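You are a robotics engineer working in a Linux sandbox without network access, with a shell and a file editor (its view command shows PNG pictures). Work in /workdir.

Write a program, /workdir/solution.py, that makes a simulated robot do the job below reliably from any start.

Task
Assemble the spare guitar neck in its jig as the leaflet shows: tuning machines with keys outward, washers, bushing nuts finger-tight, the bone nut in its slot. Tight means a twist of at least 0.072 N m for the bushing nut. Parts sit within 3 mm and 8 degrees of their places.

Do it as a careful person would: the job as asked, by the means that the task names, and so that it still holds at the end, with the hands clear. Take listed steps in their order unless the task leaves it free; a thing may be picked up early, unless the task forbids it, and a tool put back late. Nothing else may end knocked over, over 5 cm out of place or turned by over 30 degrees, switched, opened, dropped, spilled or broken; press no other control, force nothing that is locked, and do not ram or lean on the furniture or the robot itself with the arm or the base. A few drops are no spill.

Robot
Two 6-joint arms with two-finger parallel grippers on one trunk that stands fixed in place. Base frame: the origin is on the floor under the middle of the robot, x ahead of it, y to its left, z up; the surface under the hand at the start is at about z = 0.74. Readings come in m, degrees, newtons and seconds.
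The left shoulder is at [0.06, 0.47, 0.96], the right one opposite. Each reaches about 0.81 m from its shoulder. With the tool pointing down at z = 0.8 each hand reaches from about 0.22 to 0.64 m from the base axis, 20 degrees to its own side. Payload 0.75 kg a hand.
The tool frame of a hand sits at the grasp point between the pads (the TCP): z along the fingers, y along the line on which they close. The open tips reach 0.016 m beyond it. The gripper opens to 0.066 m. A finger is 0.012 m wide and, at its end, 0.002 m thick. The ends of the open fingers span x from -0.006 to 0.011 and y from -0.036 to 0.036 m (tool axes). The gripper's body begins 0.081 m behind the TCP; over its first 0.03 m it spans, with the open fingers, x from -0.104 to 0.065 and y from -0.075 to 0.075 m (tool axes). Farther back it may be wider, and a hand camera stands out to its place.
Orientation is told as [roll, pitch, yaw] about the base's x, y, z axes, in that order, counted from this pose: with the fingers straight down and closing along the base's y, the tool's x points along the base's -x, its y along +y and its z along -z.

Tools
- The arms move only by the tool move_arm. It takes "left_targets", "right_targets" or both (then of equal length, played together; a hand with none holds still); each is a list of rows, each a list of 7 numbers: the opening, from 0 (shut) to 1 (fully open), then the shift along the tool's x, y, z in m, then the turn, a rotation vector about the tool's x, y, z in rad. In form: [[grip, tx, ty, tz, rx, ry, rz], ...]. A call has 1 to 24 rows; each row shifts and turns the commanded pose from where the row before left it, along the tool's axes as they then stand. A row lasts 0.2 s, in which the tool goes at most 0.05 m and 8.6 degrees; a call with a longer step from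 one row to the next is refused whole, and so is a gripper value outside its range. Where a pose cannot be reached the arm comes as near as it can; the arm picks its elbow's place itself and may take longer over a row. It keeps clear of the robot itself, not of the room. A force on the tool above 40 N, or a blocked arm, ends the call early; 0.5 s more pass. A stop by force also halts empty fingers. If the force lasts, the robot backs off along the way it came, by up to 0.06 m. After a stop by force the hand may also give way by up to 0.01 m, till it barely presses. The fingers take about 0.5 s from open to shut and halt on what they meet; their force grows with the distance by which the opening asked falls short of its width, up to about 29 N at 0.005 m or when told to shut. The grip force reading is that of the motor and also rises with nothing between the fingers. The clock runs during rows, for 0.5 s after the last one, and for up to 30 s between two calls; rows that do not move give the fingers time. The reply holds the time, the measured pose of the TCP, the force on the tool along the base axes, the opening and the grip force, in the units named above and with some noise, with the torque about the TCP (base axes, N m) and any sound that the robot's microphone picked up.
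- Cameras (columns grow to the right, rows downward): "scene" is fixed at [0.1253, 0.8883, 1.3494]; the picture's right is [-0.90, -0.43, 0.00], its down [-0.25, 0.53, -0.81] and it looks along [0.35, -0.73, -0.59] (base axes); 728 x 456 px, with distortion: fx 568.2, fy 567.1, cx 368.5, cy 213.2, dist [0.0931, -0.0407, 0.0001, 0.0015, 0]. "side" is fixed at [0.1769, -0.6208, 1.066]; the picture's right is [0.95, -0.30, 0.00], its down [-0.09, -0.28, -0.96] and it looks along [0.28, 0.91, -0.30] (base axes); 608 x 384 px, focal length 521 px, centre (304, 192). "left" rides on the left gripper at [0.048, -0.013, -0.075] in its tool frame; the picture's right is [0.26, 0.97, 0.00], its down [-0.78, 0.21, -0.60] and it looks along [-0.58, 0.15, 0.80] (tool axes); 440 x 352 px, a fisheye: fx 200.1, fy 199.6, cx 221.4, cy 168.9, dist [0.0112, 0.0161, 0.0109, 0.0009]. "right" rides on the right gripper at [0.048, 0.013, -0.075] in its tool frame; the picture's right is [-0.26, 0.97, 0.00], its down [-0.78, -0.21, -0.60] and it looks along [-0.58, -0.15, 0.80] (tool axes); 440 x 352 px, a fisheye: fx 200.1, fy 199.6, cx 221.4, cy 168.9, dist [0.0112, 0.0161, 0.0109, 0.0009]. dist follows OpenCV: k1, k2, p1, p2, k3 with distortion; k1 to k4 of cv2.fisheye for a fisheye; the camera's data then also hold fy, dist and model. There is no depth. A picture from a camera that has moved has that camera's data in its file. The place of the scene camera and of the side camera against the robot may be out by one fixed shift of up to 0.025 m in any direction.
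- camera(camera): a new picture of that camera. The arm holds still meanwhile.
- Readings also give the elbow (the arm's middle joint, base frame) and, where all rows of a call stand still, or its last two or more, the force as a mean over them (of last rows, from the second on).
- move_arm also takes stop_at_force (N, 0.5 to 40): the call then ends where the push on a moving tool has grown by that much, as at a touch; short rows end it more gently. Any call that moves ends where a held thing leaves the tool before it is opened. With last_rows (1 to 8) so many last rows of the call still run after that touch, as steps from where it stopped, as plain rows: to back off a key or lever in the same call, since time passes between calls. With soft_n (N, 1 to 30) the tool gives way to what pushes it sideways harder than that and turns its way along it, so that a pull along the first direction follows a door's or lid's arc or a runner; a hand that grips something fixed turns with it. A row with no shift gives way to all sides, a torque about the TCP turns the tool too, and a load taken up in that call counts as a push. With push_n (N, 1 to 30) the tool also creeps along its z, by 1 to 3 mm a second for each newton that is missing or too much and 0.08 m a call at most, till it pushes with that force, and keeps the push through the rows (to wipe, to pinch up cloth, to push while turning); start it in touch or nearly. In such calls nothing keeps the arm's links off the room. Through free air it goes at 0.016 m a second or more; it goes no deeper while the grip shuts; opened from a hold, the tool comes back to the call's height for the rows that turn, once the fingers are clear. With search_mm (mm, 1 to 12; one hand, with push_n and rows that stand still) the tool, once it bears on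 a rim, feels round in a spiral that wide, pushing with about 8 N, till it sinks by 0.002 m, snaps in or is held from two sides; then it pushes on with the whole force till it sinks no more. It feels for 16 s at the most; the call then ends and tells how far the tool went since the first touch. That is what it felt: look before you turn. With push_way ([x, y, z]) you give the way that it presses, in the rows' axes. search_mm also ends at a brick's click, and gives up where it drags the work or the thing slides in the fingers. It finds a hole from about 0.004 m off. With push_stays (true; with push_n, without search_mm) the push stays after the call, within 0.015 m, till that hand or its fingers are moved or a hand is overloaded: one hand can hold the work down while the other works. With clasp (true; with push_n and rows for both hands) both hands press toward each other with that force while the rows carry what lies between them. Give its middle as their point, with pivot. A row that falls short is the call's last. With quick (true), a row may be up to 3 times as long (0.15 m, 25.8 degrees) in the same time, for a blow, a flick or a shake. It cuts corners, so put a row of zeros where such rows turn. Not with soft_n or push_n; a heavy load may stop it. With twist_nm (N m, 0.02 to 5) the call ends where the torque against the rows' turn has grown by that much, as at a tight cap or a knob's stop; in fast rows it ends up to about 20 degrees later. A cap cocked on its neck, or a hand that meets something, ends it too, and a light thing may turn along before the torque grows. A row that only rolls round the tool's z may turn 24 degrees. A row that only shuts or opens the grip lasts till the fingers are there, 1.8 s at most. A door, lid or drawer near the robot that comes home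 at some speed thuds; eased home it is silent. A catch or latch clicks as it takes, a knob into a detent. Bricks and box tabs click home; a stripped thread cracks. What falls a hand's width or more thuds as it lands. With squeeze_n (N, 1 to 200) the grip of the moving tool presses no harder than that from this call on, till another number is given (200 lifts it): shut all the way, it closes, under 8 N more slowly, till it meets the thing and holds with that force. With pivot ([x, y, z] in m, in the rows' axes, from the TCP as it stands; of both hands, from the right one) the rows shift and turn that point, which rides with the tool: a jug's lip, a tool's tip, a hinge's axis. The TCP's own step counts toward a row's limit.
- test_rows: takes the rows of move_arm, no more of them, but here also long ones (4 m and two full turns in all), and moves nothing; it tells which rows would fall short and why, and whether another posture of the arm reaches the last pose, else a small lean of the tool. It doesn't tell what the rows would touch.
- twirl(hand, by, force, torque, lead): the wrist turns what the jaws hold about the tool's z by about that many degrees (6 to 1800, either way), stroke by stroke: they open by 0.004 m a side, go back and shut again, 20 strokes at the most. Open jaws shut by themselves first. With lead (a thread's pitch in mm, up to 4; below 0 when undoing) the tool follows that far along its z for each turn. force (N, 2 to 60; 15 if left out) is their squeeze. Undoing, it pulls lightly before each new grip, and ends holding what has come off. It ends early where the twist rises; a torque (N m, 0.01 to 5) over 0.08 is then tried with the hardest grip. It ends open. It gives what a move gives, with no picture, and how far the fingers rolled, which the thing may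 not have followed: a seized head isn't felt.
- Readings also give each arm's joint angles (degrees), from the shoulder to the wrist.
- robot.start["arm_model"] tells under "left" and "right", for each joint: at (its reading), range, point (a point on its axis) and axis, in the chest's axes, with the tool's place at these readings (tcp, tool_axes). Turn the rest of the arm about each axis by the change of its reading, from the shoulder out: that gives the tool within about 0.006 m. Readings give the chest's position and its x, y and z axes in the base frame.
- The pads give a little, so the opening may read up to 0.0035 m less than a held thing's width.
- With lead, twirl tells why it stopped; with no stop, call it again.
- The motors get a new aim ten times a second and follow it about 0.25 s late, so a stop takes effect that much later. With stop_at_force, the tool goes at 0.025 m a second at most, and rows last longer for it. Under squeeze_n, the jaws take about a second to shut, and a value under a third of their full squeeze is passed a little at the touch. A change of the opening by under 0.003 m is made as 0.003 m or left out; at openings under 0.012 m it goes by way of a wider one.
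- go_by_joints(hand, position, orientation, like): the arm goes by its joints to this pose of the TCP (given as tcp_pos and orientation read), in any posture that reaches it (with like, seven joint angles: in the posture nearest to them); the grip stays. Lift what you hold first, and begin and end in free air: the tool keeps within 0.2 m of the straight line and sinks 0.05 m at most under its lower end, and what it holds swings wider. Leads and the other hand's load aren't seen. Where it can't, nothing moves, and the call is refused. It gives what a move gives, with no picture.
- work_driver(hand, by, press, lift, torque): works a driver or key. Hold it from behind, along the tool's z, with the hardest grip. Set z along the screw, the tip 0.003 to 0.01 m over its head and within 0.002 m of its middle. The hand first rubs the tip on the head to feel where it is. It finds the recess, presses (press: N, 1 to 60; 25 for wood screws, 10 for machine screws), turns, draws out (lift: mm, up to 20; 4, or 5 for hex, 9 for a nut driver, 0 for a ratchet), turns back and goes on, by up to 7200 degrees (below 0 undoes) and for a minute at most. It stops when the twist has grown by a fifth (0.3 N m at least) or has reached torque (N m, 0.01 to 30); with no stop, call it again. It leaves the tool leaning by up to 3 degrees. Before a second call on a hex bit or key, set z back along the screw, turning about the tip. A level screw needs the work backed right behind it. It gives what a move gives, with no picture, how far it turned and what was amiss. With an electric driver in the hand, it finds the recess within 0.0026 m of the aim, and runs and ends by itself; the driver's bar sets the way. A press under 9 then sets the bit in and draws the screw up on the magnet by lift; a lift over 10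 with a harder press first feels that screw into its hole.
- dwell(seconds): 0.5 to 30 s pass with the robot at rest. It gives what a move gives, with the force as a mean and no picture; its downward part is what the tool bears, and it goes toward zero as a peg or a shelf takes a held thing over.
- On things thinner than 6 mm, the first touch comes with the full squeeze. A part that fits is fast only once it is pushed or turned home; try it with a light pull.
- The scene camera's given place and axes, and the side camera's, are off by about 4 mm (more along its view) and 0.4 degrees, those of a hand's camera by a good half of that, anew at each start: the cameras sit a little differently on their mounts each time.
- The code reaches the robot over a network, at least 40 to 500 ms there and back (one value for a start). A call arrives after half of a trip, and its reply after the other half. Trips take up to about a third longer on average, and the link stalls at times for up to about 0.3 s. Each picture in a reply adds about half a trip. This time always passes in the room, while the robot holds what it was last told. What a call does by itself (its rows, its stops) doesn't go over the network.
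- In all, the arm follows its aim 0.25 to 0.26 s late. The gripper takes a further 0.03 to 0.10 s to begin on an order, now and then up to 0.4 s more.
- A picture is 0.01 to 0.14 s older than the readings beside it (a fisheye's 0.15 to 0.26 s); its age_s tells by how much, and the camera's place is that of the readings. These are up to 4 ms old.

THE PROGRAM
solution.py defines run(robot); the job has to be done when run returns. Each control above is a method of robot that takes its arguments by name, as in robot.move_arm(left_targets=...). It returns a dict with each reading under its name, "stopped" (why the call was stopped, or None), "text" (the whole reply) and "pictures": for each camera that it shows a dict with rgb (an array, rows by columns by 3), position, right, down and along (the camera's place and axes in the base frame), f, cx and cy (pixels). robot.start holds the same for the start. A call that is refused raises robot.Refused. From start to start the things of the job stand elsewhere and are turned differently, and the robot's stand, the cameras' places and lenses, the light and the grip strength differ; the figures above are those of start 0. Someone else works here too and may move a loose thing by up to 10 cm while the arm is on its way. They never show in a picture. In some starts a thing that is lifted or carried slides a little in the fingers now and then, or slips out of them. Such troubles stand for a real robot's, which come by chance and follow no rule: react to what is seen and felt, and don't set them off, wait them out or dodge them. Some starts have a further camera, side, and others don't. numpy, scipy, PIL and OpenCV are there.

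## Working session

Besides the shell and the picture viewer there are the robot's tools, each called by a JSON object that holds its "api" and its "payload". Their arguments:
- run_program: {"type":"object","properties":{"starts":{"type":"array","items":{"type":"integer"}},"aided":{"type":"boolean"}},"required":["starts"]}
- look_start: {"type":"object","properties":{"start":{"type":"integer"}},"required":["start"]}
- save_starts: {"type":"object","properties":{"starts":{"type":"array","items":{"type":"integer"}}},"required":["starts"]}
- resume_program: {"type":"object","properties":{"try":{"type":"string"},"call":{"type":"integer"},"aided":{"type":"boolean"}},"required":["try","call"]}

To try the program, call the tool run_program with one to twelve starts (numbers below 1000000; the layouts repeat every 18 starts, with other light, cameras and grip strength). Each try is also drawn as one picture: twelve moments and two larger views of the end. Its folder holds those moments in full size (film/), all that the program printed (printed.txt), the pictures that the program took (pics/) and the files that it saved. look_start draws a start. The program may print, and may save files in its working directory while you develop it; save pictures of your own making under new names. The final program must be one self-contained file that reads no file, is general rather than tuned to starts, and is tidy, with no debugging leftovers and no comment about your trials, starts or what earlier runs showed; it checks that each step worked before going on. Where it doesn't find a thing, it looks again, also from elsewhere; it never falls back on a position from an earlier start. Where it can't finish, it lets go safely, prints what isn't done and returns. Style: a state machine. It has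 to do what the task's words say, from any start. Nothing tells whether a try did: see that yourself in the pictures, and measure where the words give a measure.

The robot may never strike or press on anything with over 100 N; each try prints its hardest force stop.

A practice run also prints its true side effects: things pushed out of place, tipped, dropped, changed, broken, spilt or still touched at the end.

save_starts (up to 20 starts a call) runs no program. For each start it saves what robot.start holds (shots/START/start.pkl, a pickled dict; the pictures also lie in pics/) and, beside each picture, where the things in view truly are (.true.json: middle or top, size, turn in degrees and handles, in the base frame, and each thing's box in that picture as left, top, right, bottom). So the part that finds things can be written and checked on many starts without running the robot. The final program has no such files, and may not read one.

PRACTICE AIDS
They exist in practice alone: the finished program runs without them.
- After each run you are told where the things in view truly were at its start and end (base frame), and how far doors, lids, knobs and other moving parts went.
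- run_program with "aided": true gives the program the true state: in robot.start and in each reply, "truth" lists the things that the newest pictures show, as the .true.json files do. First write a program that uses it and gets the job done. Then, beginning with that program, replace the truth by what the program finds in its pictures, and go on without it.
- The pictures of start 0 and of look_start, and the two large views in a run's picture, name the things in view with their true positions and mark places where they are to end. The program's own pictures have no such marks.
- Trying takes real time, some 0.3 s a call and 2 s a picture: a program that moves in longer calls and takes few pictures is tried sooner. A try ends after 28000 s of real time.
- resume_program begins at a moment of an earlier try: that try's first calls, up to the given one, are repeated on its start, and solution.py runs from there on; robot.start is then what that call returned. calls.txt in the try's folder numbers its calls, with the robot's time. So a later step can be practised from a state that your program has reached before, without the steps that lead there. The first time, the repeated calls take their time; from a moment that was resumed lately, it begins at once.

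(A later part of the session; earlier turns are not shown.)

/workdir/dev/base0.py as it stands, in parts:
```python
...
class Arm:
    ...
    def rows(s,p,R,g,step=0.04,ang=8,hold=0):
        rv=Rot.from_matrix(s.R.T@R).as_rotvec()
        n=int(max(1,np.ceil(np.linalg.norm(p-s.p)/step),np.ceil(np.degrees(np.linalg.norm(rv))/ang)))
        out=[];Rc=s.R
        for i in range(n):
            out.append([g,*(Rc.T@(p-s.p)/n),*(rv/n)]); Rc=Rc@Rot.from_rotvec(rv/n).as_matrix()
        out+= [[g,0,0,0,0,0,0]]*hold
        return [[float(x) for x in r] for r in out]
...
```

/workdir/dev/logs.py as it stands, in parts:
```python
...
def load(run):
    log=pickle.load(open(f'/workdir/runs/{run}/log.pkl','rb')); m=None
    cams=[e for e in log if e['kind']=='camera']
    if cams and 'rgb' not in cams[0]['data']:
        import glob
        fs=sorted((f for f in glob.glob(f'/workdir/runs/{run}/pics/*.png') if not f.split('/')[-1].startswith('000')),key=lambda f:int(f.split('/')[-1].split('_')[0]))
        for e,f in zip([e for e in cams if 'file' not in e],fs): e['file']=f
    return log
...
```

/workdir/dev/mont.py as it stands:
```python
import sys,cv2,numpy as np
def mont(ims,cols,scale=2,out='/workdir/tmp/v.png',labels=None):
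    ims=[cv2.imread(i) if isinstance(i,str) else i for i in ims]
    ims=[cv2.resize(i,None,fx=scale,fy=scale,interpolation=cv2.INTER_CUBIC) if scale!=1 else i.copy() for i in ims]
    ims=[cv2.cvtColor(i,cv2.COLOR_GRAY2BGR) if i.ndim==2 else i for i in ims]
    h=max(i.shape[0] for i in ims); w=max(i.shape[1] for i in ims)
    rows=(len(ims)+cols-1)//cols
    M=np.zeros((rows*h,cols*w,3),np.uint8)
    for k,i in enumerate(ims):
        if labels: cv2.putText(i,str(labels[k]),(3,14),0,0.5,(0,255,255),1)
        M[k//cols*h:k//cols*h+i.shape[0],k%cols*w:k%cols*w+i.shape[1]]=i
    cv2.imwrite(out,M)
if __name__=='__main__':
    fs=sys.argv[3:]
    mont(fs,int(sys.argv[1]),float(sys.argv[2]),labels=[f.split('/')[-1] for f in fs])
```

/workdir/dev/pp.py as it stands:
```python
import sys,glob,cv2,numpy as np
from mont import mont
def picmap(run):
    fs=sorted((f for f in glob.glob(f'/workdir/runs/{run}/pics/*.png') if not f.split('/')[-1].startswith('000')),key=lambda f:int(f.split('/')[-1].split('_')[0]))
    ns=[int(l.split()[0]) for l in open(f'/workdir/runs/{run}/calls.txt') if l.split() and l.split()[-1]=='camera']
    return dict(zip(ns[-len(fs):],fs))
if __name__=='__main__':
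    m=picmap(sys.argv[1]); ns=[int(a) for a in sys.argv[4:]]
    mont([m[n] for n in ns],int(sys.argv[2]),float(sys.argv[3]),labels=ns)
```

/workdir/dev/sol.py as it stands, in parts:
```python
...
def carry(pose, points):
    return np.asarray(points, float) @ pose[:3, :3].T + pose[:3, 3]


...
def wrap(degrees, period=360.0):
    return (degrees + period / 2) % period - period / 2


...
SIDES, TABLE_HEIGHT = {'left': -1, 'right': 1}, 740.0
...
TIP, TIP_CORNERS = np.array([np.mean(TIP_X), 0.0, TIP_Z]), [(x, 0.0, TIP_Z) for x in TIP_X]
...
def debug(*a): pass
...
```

```bash
cd /workdir && grep -E "fetch bushing|fetch aside bush|found bush" runs/057_start27/debug.txt | cut -c1-100 | tail -14; cat > tmp/a9.py <<'E'
import glob,re,sys
for s in sys.argv[1:]:
    print('==',s); line=''
    for l in open(f'/workdir/runs/057_start{s}/debug.txt'):
        w=l.split()
        if w[1]=='tighten': print(line); line=w[0]+' '+' '.join(w[2:])+': '
        if w[1]=='stroke':
            k=int(w[2]); wd=float(w[3])
            if k==1 or k>33 or w[4]!='9' or w[5]!='0' : line+=f'{k}:{wd}' +('/'+w[4] if w[4]!='9' else '')+'*'*int(w[5])+' '
        if w[1]=='height' and line: line+=f'[{w[2]}] '
        if w[1]=='TROUBLE' and line: line+='T '
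    print(line)
E
python3 tmp/a9.py 30 26 22 31
```

```text
88 found bushing nut [62.9 58.  -0. ] 0 131
88 fetch aside bushing nut [62.9 58.  -0. ] 0 left 32 [-66.  92.] 32
119 found bushing nut [69.3 59.5  5.2] 90 95
119 fetch aside bushing nut [-63.2  48.6  12. ] 180 left -36 [-169.  220.] 48
769 fetch bushing nut [-94.  282.9  -0. ] 0 (23.0, 40.0) left 24 None
900 fetch bushing nut [-142.3  158.5    7.7] 0 (23.0, 0.0) right 28 None
1030 fetch bushing nut [-131.3  216.2   -0. ] 0 (-23.0, 40.0) left 12 None
1177 fetch bushing nut [-191.8  230.9   -0. ] 0 (-23.0, 0.0) left 20 None
1305 fetch aside bushing nut [-168.9  219.4    5.2] 90 left -36 [-174.  213.] 48
1328 fetch bushing nut [-173.6  211.5    0. ] 0 (-23.0, -40.0) left 32 None
1330 fetch aside bushing nut [-173.8  214.4   12. ] 180 left -36 [-171.  221.] 48
1352 fetch aside bushing nut [-171.2  220.8    5.2] 90 left -36 [-174.  213.] 48
1375 fetch bushing nut [-174.3  211.5    0. ] 0 (-23.0, -40.0) left 32 None
1377 fetch bushing nut [-174.3  212.6    0. ] 0 (-23.0, -40.0) left 32 None
== 30

739 (23.0, 40.0) left 24: 1:10.1 [-1.7] [-2.4] [-3.0] [-4.1] [-4.1] 34:10.1 35:10.1 36:10.4 [-5.3] 37:10.9/6* 38:10.9/6** [-5.4] [-1.3] 
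880 (23.0, 0.0) right 22: 1:10.1 [-1.3] [-2.6] [-3.2] [-3.7] [-4.4] 34:10.1 35:10.1 36:10.4 [-4.8] 37:10.4 38:10.1 39:10.1 40:10.4 41:10.1 42:10.4 [-5.3] 43:10.4 44:10.4 45:10.6 46:10.6 47:10.9 48:10.9 [-4.8] 49:10.9 50:10.9 51:10.9 52:10.9 53:10.9 54:10.9 [-4.9] 55:11.2 56:11.2 57:11.2 58:11.2 59:11.2 60:11.2 [-4.6] 61:11.2 62:11.2 63:11.2 64:11.2 65:11.2 66:10.9 [-4.8] 67:10.9 68:10.9 69:10.9 70:10.9 71:10.9 72:10.9 [-5.0] T [-4.8] 
1254 (23.0, 0.0) right 22: 1:10.9 [-5.2] 10:11.2/3* 12:11.2/3* [-4.7] 14:11.2/3* [-5.1] 24:11.2/4* [-4.9] 25:11.2/4** [-4.8] [-1.7] 
1514 (23.0, -40.0) right 12: 1:11.2 [-1.5] [-2.0] [-2.3] T [-2.4] 
1566 (23.0, -40.0) right 12: 1:10.1 [-3.7] [-4.7] [-4.8] 19:10.9/7* 20:10.9/2** [-4.4] 
== 26

758 (23.0, 40.0) right 0: 1:10.1 [-1.7] [-1.9] [-3.0] [-5.9] [-6.4] 34:10.1 35:11.3/4* 36:10.3 [-5.5] 37:10.1 38:10.6/6* 39:10.8/2** [-5.9] [-0.1] 
906 (23.0, 0.0) right 0: 1:10.1 [-0.4] [-1.9] [-2.7] [-4.1] [-3.8] 34:10.1 35:10.3 36:10.1 [-3.4] 37:10.6/6* 38:10.8/2** [-3.0] T [-4.8] 
1016 (23.0, 0.0) right 0: 1:11.0/8* [-4.0] [-4.1] 15:11.3/3* 17:11.3/4* [-4.2] 21:11.3/4* 23:11.3/5* 24:11.3/5** [-3.8] T [-0.3] 
1268 (-23.0, 40.0) right 0: 1:10.1 [-1.3] [-1.7] [-3.5] [-3.5] [-4.7] 34:10.1 35:10.3 36:10.1 [-4.6] 37:10.1 38:10.6/5* 39:10.6/2** [-4.9] [-0.7] 
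1407 (-23.0, 0.0) right 0: 1:10.1 [-0.3] [-2.0] [-1.7] [-2.6] [-3.3] 34:10.1 35:10.3 36:10.1 [-4.8] 37:10.8/7* 38:11.0/2** [-4.5] [1.7] 
1543 (-23.0, -40.0) right 0: 1:10.8 [-0.1] [-1.3] [-2.0] [-2.5] [-4.1] 34:10.1 35:10.3 36:10.1 [-5.0] 37:10.6/2* 38:10.6/2** [-4.5] 
== 22

669 (23.0, -40.0) right 10: 1:10.2 [-1.7] [-2.3] [-2.5] [-3.8] [-4.2] 34:10.1 35:10.3 36:10.2 [-7.0] 37:10.8/7* 38:10.8/2** [-5.8] [-1.2] 
799 (-23.0, 40.0) left 12: 1:10.2 [-2.0] [-1.9] [-2.9] [-3.6] [-4.6] 34:10.1 35:10.1 36:10.4 [-5.0] 37:10.7/7* 38:10.9/2** [-9.0] [-1.5] 
942 (-23.0, 0.0) right 10: 1:10.2 [-2.0] [-2.5] [-3.9] [-4.1] [-4.6] 34:10.2 35:10.3 36:10.2 [-5.6] 37:10.7/3* 38:10.9/4** [-5.5] [-1.9] 
1076 (-23.0, -40.0) right 0: 1:11.2 [-0.9] [-1.3] [-2.4] T [-2.7] 
1130 (-23.0, -40.0) right 0: 1:10.1 [-2.8] [-3.9] [-4.3] 20:10.8/7* 21:10.9/2** [-3.8] [-0.9] 
1227 (23.0, 40.0) left 22: 1:11.2 [-1.8] [-2.3] [-2.9] [-3.7] [-3.8] 34:10.1 35:10.1 36:10.2 [-5.2] 37:4.4 38:10.9/2* 39:4.4 40:10.9/2* 41:10.9/2** [-5.0] [-1.4] 
1398 (23.0, 0.0) right 20: 1:10.2 [-1.5] [-2.4] [-2.5] [-4.3] [-4.4] 34:10.1 35:10.1 36:10.2 [-5.2] 37:10.7/6* 38:10.6/2** [-5.1] 
== 31

661 (23.0, 40.0) right 0: 1:11.3 [-0.7] [-1.7] [-2.4] [-2.5] [-6.8] 34:10.3 35:10.3 36:10.5 [-6.9] 37:10.3 38:10.8/4* 39:11.1/5** [-4.5] [-0.2] 
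820 (23.0, 0.0) right 0: 1:11.3 [-0.7] [-1.5] [-4.8] [-3.5] [-5.0] 34:10.3 35:10.5 36:10.3 [-3.0] T [-3.9] 
930 (23.0, 0.0) right 0: 1:10.5 2:10.9/5* 3:11.1/6** [-5.7] [-0.6] 
977 (23.0, -40.0) right 0: 1:11.4 [-0.3] [-0.6] [-0.3] T [-1.8] 
1032 (23.0, -40.0) right 0: 1:10.5 [-2.5] [-4.0] [-4.1] 19:11.1/6* 20:10.9/2** [-4.2] [-4.4] 
1129 (-23.0, 40.0) right 0: 1:10.3 [-0.9] [-2.5] [-2.5] T [-2.5] 
1184 (-23.0, 40.0) right 0: 1:10.3 [-4.4] [-4.7] [-5.0] 19:11.1/3* 20:10.9/3** [-4.5] [-0.4] 
1333 (-23.0, 0.0) right 0: 1:11.4 [-1.6] [-2.0] [-2.5] [-4.3] [-3.7] 34:10.5 35:10.3 36:10.3 [-3.8] 37:10.8/6* 38:11.1/2** [-3.6] 
```

```bash
cd /workdir && awk '$1+0>=955 && $1+0<=1075' runs/057_start30/debug.txt | cut -c1-100 | head -24; cat > tmp/a10.py <<'E'
from logs import *
import sys
log=load(sys.argv[1])
for e in log:
    if int(sys.argv[2])<=e.get('n',-1)<=int(sys.argv[3]) and 'pose' in e and e['kind']=='move_arm':
        s=e['side']; r=e['reply']; T=e['pose']; rows=e['args'][s+'_targets']
        print(e['n'],len(rows),rows[0][0]>0,'yaw %.1f'%wrap(np.degrees(np.arctan2(-T[0,1],T[1,1]))),carry(T,TIP).round(1),r[s+'_gripper_width']*1000,r[s+'_gripper_force'],r[s+'_wrist_torque'],r['stopped'] and r['stopped'][:40])
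E
dev/py tmp/a10.py 057_start30 964 1022
```

```text
955 height -4.4 15 93
957 stroke 31 10.9 9 0 [-0.3 -0.   0.3]
959 stroke 32 10.6 9 0 [-0.4 -0.2  0.2]
961 stroke 33 10.4 9 0 [ 0.3 -0.2  0.7]
963 stroke 34 10.1 9 0 [ 0.6 -0.9 -0.3]
965 stroke 35 10.1 9 0 [ 0.5  0.3 -0. ]
970 stroke 36 10.4 9 0 [-0.6  0.2 -0.4]
972 height -4.8 4 112
983 stroke 37 10.4 9 0 [-1.2  0.4  0.3]
993 stroke 38 10.1 9 0 [0.1 0.1 0.1]
1003 stroke 39 10.1 9 0 [-0.5 -0.1  0.7]
1012 stroke 40 10.4 9 0 [ 0.7 -0.3 -0.8]
1021 stroke 41 10.1 9 0 [-0.1 -0.   0.6]
1030 stroke 42 10.4 9 0 [ 0.3 -0.7 -0.5]
1032 height -5.3 -7 81
1042 stroke 43 10.4 9 0 [-0.1  0.1 -0.7]
1052 stroke 44 10.4 9 0 [ 0.4  0.1 -0. ]
1062 stroke 45 10.6 9 0 [ 0.7 -0.  -0.3]
1072 stroke 46 10.6 9 0 [0.8 0.1 0.1]
964 10 False yaw 12.9 [23.9  0.4 48.1] 10.1 33.0 [0.01, 0.03, 0.13] None
965 12 True yaw 72.9 [23.7  1.8 48.9] 18.2 0.0 [-0.02, -0.1, -0.08] None
968 3 False yaw 20.6 [24.8  0.9 48.9] 10.4 33.2 [0.13, -0.08, 0.26] None
969 2 False yaw 13.3 [24.7  0.6 48.9] 10.4 33.0 [0.12, -0.07, 0.33] None
970 12 True yaw 73.1 [22.6  1.6 48.5] 18.5 0.1 [0.05, -0.08, -0.07] None
975 2 False yaw 65.7 [23.5  1.4 48.8] 10.4 32.4 [-0.04, 0.1, 0.23] None
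976 2 False yaw 58.0 [23.6  1.1 48.7] 10.6 32.7 [-0.03, 0.17, 0.24] None
977 2 False yaw 50.4 [23.4  0.6 48.6] 10.9 32.9 [0.01, 0.14, 0.22] None
978 2 False yaw 42.7 [23.   0.2 48.5] 11.2 33.0 [0.16, -0.03, 0.21] None
979 2 False yaw 35.4 [23.   0.2 48.5] 11.2 32.6 [0.13, -0.02, 0.14] None
980 2 False yaw 27.8 [22.8  0.2 48.5] 10.9 32.8 [0.1, -0.05, 0.05] None
981 2 False yaw 20.3 [21.8 -0.4 48.6] 10.4 33.7 [0.13, 0.01, 0.04] None
982 2 False yaw 13.1 [22.1 -0.1 48.6] 10.4 32.9 [0.11, -0.03, 0.18] None
983 12 True yaw 73.1 [22.   1.8 49.2] 18.2 0.2 [0.04, -0.04, -0.06] None
986 3 False yaw 58.2 [23.6  1.2 49. ] 10.4 33.0 [-0.09, 0.14, 0.22] None
987 2 False yaw 50.5 [23.9  1.4 49. ] 10.9 33.6 [-0.1, 0.12, 0.23] None
988 2 False yaw 43.1 [23.9  1.3 49. ] 11.2 33.2 [-0.04, 0.07, 0.2] None
989 2 False yaw 35.3 [23.7  0.8 49. ] 11.2 33.0 [0.07, 0.06, 0.13] None
990 2 False yaw 27.8 [23.2  0.3 49. ] 10.9 32.7 [0.03, 0.03, 0.05] None
991 2 False yaw 20.3 [22.5 -0.1 49.1] 10.4 33.1 [0.11, 0.02, -0.02] None
992 2 False yaw 12.9 [22.2  0.4 48.8] 10.1 32.7 [0.09, -0.04, 0.16] None
993 12 True yaw 73.0 [23.3  1.5 49. ] 18.2 0.1 [0.01, -0.06, -0.11] None
996 2 False yaw 58.0 [23.7  1.7 49. ] 10.4 32.7 [0.22, -0.12, 0.24] None
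997 2 False yaw 50.6 [23.6  1.4 49. ] 10.9 33.0 [-0.08, 0.09, 0.24] None
998 2 False yaw 42.9 [23.8  0.9 48.9] 11.2 32.9 [-0.05, 0.22, 0.16] None
999 2 False yaw 35.3 [23.4  0.5 48.9] 11.2 33.3 [0.11, 0.0, 0.21] None
1000 2 False yaw 27.9 [23.   0.1 48.8] 10.9 32.5 [0.11, -0.04, 0.08] None
1001 2 False yaw 20.1 [22.2  0.  49. ] 10.6 33.0 [0.13, 0.0, 0.02] None
1002 2 False yaw 12.7 [21.6  0.3 48.9] 10.1 32.8 [0.14, 0.02, 0.08] None
1003 12 True yaw 73.2 [22.7  1.3 49.6] 18.2 0.1 [0.03, -0.08, -0.07] None
1006 3 False yaw 50.4 [24.5  2.  49.3] 10.9 32.6 [0.21, -0.13, 0.18] None
1007 2 False yaw 42.9 [24.3  1.4 49.3] 11.2 33.5 [0.08, -0.06, 0.21] None
1008 2 False yaw 35.3 [24.2  0.8 49.3] 11.2 33.1 [0.13, -0.01, 0.17] None
1009 2 False yaw 27.9 [24.5  0.8 49.2] 10.9 33.2 [0.16, -0.01, 0.15] None
1010 2 False yaw 20.3 [23.9  0.6 49.2] 10.6 33.2 [0.07, 0.01, 0.04] None
1011 2 False yaw 12.6 [23.3  0.2 49.2] 10.4 33.1 [0.09, 0.01, -0.06] None
1012 12 True yaw 73.2 [23.9  1.2 48.1] 18.5 0.1 [0.03, -0.07, -0.09] None
1015 3 False yaw 50.8 [23.1  0.1 48.2] 10.6 32.8 [-0.16, -0.06, 0.25] None
1016 2 False yaw 43.1 [23.   0.1 48.2] 10.9 33.1 [0.15, -0.07, 0.22] None
1017 2 False yaw 35.4 [23.4  0.3 48.4] 11.2 32.7 [0.09, 0.0, 0.21] None
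1018 2 False yaw 28.0 [22.9  0.1 48.4] 10.9 32.9 [0.12, 0.01, 0.15] None
1019 2 False yaw 20.1 [22.9  0.4 48.2] 10.6 33.0 [0.07, 0.01, 0.03] None
1020 2 False yaw 12.6 [22.3  0.3 48.2] 10.1 33.7 [0.09, 0.0, -0.02] None
1021 12 True yaw 72.9 [23.1  1.4 49.5] 18.2 0.0 [0.05, -0.04, -0.11] None
```

```bash
cd /workdir && cat > tmp/a11.py <<'E'
from logs import *
import glob,os
for d in sorted(glob.glob('/workdir/runs/057_start*')):
    run=os.path.basename(d); log=load(run); E={e['n']:e for e in log if 'n' in e}
    F={s:np.percentile([e['reply'][s+'_gripper_force'] for e in log if e.get('kind')=='move_arm'],97) for s in SIDES}
    print('==',run,{k:round(float(v),1) for k,v in F.items()})
    L=[l.split() for l in open(d+'/debug.txt')]; base=[]; prev=None; out=''
    for w in L:
        if w[1]=='tighten':
            if out: print(out[:230])
            base=[]; side=w[4]; out=' '.join(w[4:]); prev=int(w[0]); shown=0
        if w[1]=='stroke':
            n=int(w[0]); es=[E[k] for k in range(prev+1,n) if E[k]['kind']=='move_arm' and E[k]['args'][side+'_targets'][0][0]==0]; prev=n
            if int(w[2])<33 and len(es)==1: base.append(es[0]['reply'][side+'_wrist_torque'][2])
            elif len(es)>1 and len(base)>8 and int(w[2])>35 and shown<2:
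                shown+=1
                out+=' | '+' '.join('%.1f:%d'%(1000*e['reply'][side+'_gripper_width'],round(100*(e['reply'][side+'_wrist_torque'][2]-np.median(base)))) for e in es)
    if out: print(out[:230])
E
dev/py tmp/a11.py
```

```text
== 057_start18 {'left': 33.3, 'right': 33.4}
left 24 | 10.5:-16 10.1:10 10.9:16 | 11.2:-12 11.2:10
right 20 | 10.1:-20 10.1:6 10.1:6 10.1:9 10.1:13 10.5:13 10.9:14 | 10.9:-12 10.9:14
right 12 | 10.1:-13 10.1:1 10.1:0 10.1:0 10.1:6 10.1:5 10.1:8 10.1:3 10.1:11 | 10.1:-13 10.1:10 10.1:15 10.1:10 10.1:19 10.1:14 10.5:18 10.9:16
left 12 | 10.1:-17 10.1:7 10.1:13 10.1:19 10.1:10 10.1:16 10.5:19 10.9:11 | 10.9:-16 10.9:2
right 10 | 10.1:-22 10.1:10 10.1:13 | 10.1:-11 10.1:12 10.1:7 10.1:11 10.5:17 10.9:20
right 2 | 10.1:-15 10.1:2 10.1:4 10.1:0 10.1:3 10.1:-2 10.1:3 10.1:0 10.1:4 | 10.5:-27 10.1:12 10.1:7
== 057_start19 {'left': 24.3, 'right': 24.3}
left 22 | 10.4:-9 10.4:11 10.3:10 10.8:9 | 10.6:-27 10.4:2 10.6:18 10.6:6 11.0:2
right 22 | 11.2:-17 11.2:6 | 11.2:-23 11.2:3
left 12 | 10.3:-20 10.3:3 10.3:3 10.3:2 10.3:2 10.3:6 10.3:7 10.3:7 10.3:11 | 10.4:-2 10.4:14 10.4:12 10.8:14
right 10 | 10.4:-18 10.4:1 10.4:2 10.4:4 10.4:6 10.4:8 10.4:11 10.4:14 10.6:13 | 10.8:-18 11.2:9
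right 2 | 10.4:-21 10.4:10 10.4:12 10.8:10 | 10.8:-21 11.0:5
== 057_start22 {'left': 33.3, 'right': 33.3}
right 10 | 10.2:-2 10.2:15 10.3:8 10.3:16 10.1:13 10.6:14 10.8:17 | 11.0:-23 10.8:-15
left 12 | 10.2:-17 10.2:7 10.2:11 10.0:11 10.0:12 10.3:17 10.7:15 | 11.0:-20 10.9:-3
right 10 | 10.2:-18 10.2:12 10.2:18 | 10.3:-11 10.2:16 10.7:13
right 0
right 0
left 22 | 10.1:-16 10.2:8 10.2:11 10.2:13 10.0:8 10.3:8 4.3:2 4.3:1 4.4:1 | 11.0:-18 10.9:-14
right 20 | 10.2:-20 10.2:11 10.2:11 10.3:16 10.3:14 10.7:12 | 11.0:-16 10.6:-3
== 057_start23 {'left': 23.2, 'right': 23.2}
== 057_start24 {'left': 28.2, 'right': 28.4}
== 057_start25 {'left': 33.3, 'right': 33.3}
right 14 | 10.1:-19 10.1:1 10.1:2 10.1:2 10.1:1 10.3:3 10.3:6 10.3:5 10.3:12 | 10.4:-17 10.4:13 10.4:11 10.4:13 10.4:16 10.4:14 10.8:12
left 12 | 10.1:-16 10.1:2 10.1:3 10.1:7 10.1:-2 10.1:2 10.1:4 10.1:11 10.3:8 | 10.3:-21 10.3:12 10.3:20 10.3:16 10.3:8 10.3:16 10.6:16 11.0:12
right 12 | 10.3:-13 10.3:0 10.3:2 10.3:2 10.3:2 10.3:1 10.3:-3 10.3:-3 10.3:9 | 10.1:-20 10.1:6 10.1:6 10.1:6 10.1:8 10.3:8 10.3:10 10.3:9 10.3:16
right 2 | 10.4:-17 10.4:15 10.4:12 10.4:17 10.4:16 10.4:23 10.4:18 10.8:9 | 4.3:-16 4.3:2 4.3:3 4.1:3 4.3:5 4.3:6 4.3:4 4.1:-2 4.3:4
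left 22 | 10.3:-27 10.3:14 10.3:15 10.3:6 10.1:11 10.4:10 11.0:8 | 11.0:-15 10.8:-2
== 057_start26 {'left': 33.1, 'right': 33.4}
right 0 | 10.3:-8 10.3:-1 10.3:1 10.3:1 10.3:-1 10.3:1 10.3:-1 10.3:3 10.3:0 | 10.1:-14 10.1:3 10.1:4 10.1:3 10.1:6 10.1:1 10.1:8 10.1:11 10.1:10
right 0 | 10.1:-26 10.1:12 | 10.1:-22 10.3:18 10.1:21 10.6:18
right 0
right 0 | 10.1:-25 10.1:10 10.1:13 10.1:11 | 10.3:-19 10.3:16 10.1:17 10.6:16
right 0 | 10.1:-18 10.1:13 10.3:22 10.3:21 10.3:16 10.8:15 | 11.0:-14 11.0:11
right 0 | 10.1:-33 10.1:10 10.1:11 10.1:11 10.1:14 10.1:24 10.1:22 | 10.1:-18 10.6:22
== 057_start27 {'left': 24.4, 'right': 24.3}
left 22 | 10.5:-7 10.5:10 10.5:10 10.9:9 | 10.5:-17 10.5:-2 10.5:17 10.7:9 11.1:8
right 20 | 10.3:-20 10.3:8 10.7:5 11.1:5 | 10.3:-14 10.3:8 10.5:12 10.7:11 11.1:8
left 12 | 10.5:-19 10.5:-8 10.5:0 10.5:2 10.5:2 10.5:4 10.5:4 10.5:7 10.5:7 | 10.3:-18 10.3:11 10.5:14 10.9:8
right 10 | 10.5:-21 10.5:15 10.9:7 | 10.7:-14 11.1:9
right 2 | 10.3:-16 10.9:8 | 10.9:-14 11.1:4
== 057_start29 {'left': 33.4, 'right': 33.3}
left 24 | 10.3:-16 10.3:7 10.3:12 10.3:9 10.3:9 10.1:8 10.4:9 10.8:12 | 11.0:-10 11.0:2
right 20 | 10.3:-30 10.3:5 10.3:20 | 10.4:-22 10.4:18 10.3:19 10.8:16
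left 14 | 10.3:-13 10.3:-1 10.3:6 10.3:-1 10.3:5 10.3:0 10.3:7 10.3:14 10.3:12 | 10.1:-4 10.3:5 10.3:10 10.3:14 10.3:18 10.1:11 10.3:13 10.6:13 11.0:15
right 10 | 10.3:-19 10.3:16 10.3:15 | 10.3:-11 10.4:21 10.4:19 10.8:23
right 0 | 10.3:-27 10.3:3 10.3:12 10.3:12 | 10.4:-24 10.4:8 10.4:21 10.4:15 10.8:17
== 057_start30 {'left': 33.2, 'right': 33.5}
left 24 | 10.1:-14 10.1:13 10.1:11 10.1:8 10.4:10 10.9:8 | 10.9:-23 10.4:-11 10.1:-2 10.1:13 10.4:11 10.9:6
right 22 | 10.4:-28 10.4:17 10.4:24 | 10.1:-11 10.4:14 10.6:15 10.9:13 11.2:12 11.2:5 10.9:-4 10.4:-5 10.4:9
right 22
right 12
right 12
== 057_start31 {'left': 25.1, 'right': 25.4}
right 0 | 10.5:-20 10.5:-2 10.5:2 10.4:1 10.5:-2 10.4:-2 10.4:0 10.4:2 10.5:4 | 10.3:-19 10.3:4 10.3:6 10.3:3 10.3:4 10.3:7 10.3:9 10.3:5 10.3:12
right 0 | 10.3:-22 10.3:1 10.3:5 10.3:7 10.3:5 10.3:8 10.3:6 10.3:8 10.3:8
right 0
right 0
right 0
right 0
right 0
right 0 | 10.5:-21 10.5:10 10.5:10 10.3:14 10.8:8 | 11.2:-16 11.1:5
== 057_start32 {'left': 33.4, 'right': 33.2}
left 24 | 10.1:-10 10.1:7 10.1:11 10.1:12 10.5:9 10.9:5 | 10.9:-18 10.5:-15 10.1:-3 10.1:7 10.1:8 10.5:7 10.9:6
right 22
left 14 | 10.1:-12 10.1:13 10.1:12 10.1:10 10.5:12 10.9:6 | 10.9:-17 10.5:-7 10.1:1 10.5:3 10.1:12 10.5:13 10.9:9
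right 10 | 10.1:-23 10.1:16 10.1:15 10.1:12 10.1:16 10.5:15 10.9:14 | 10.9:-16 10.9:0
right 2 | 10.5:-25 10.5:15 10.1:21 10.5:8 10.9:11 | 10.9:-21 10.9:-3
right 22 | 10.5:-17 10.9:12 | 10.5:-10 10.9:12
```

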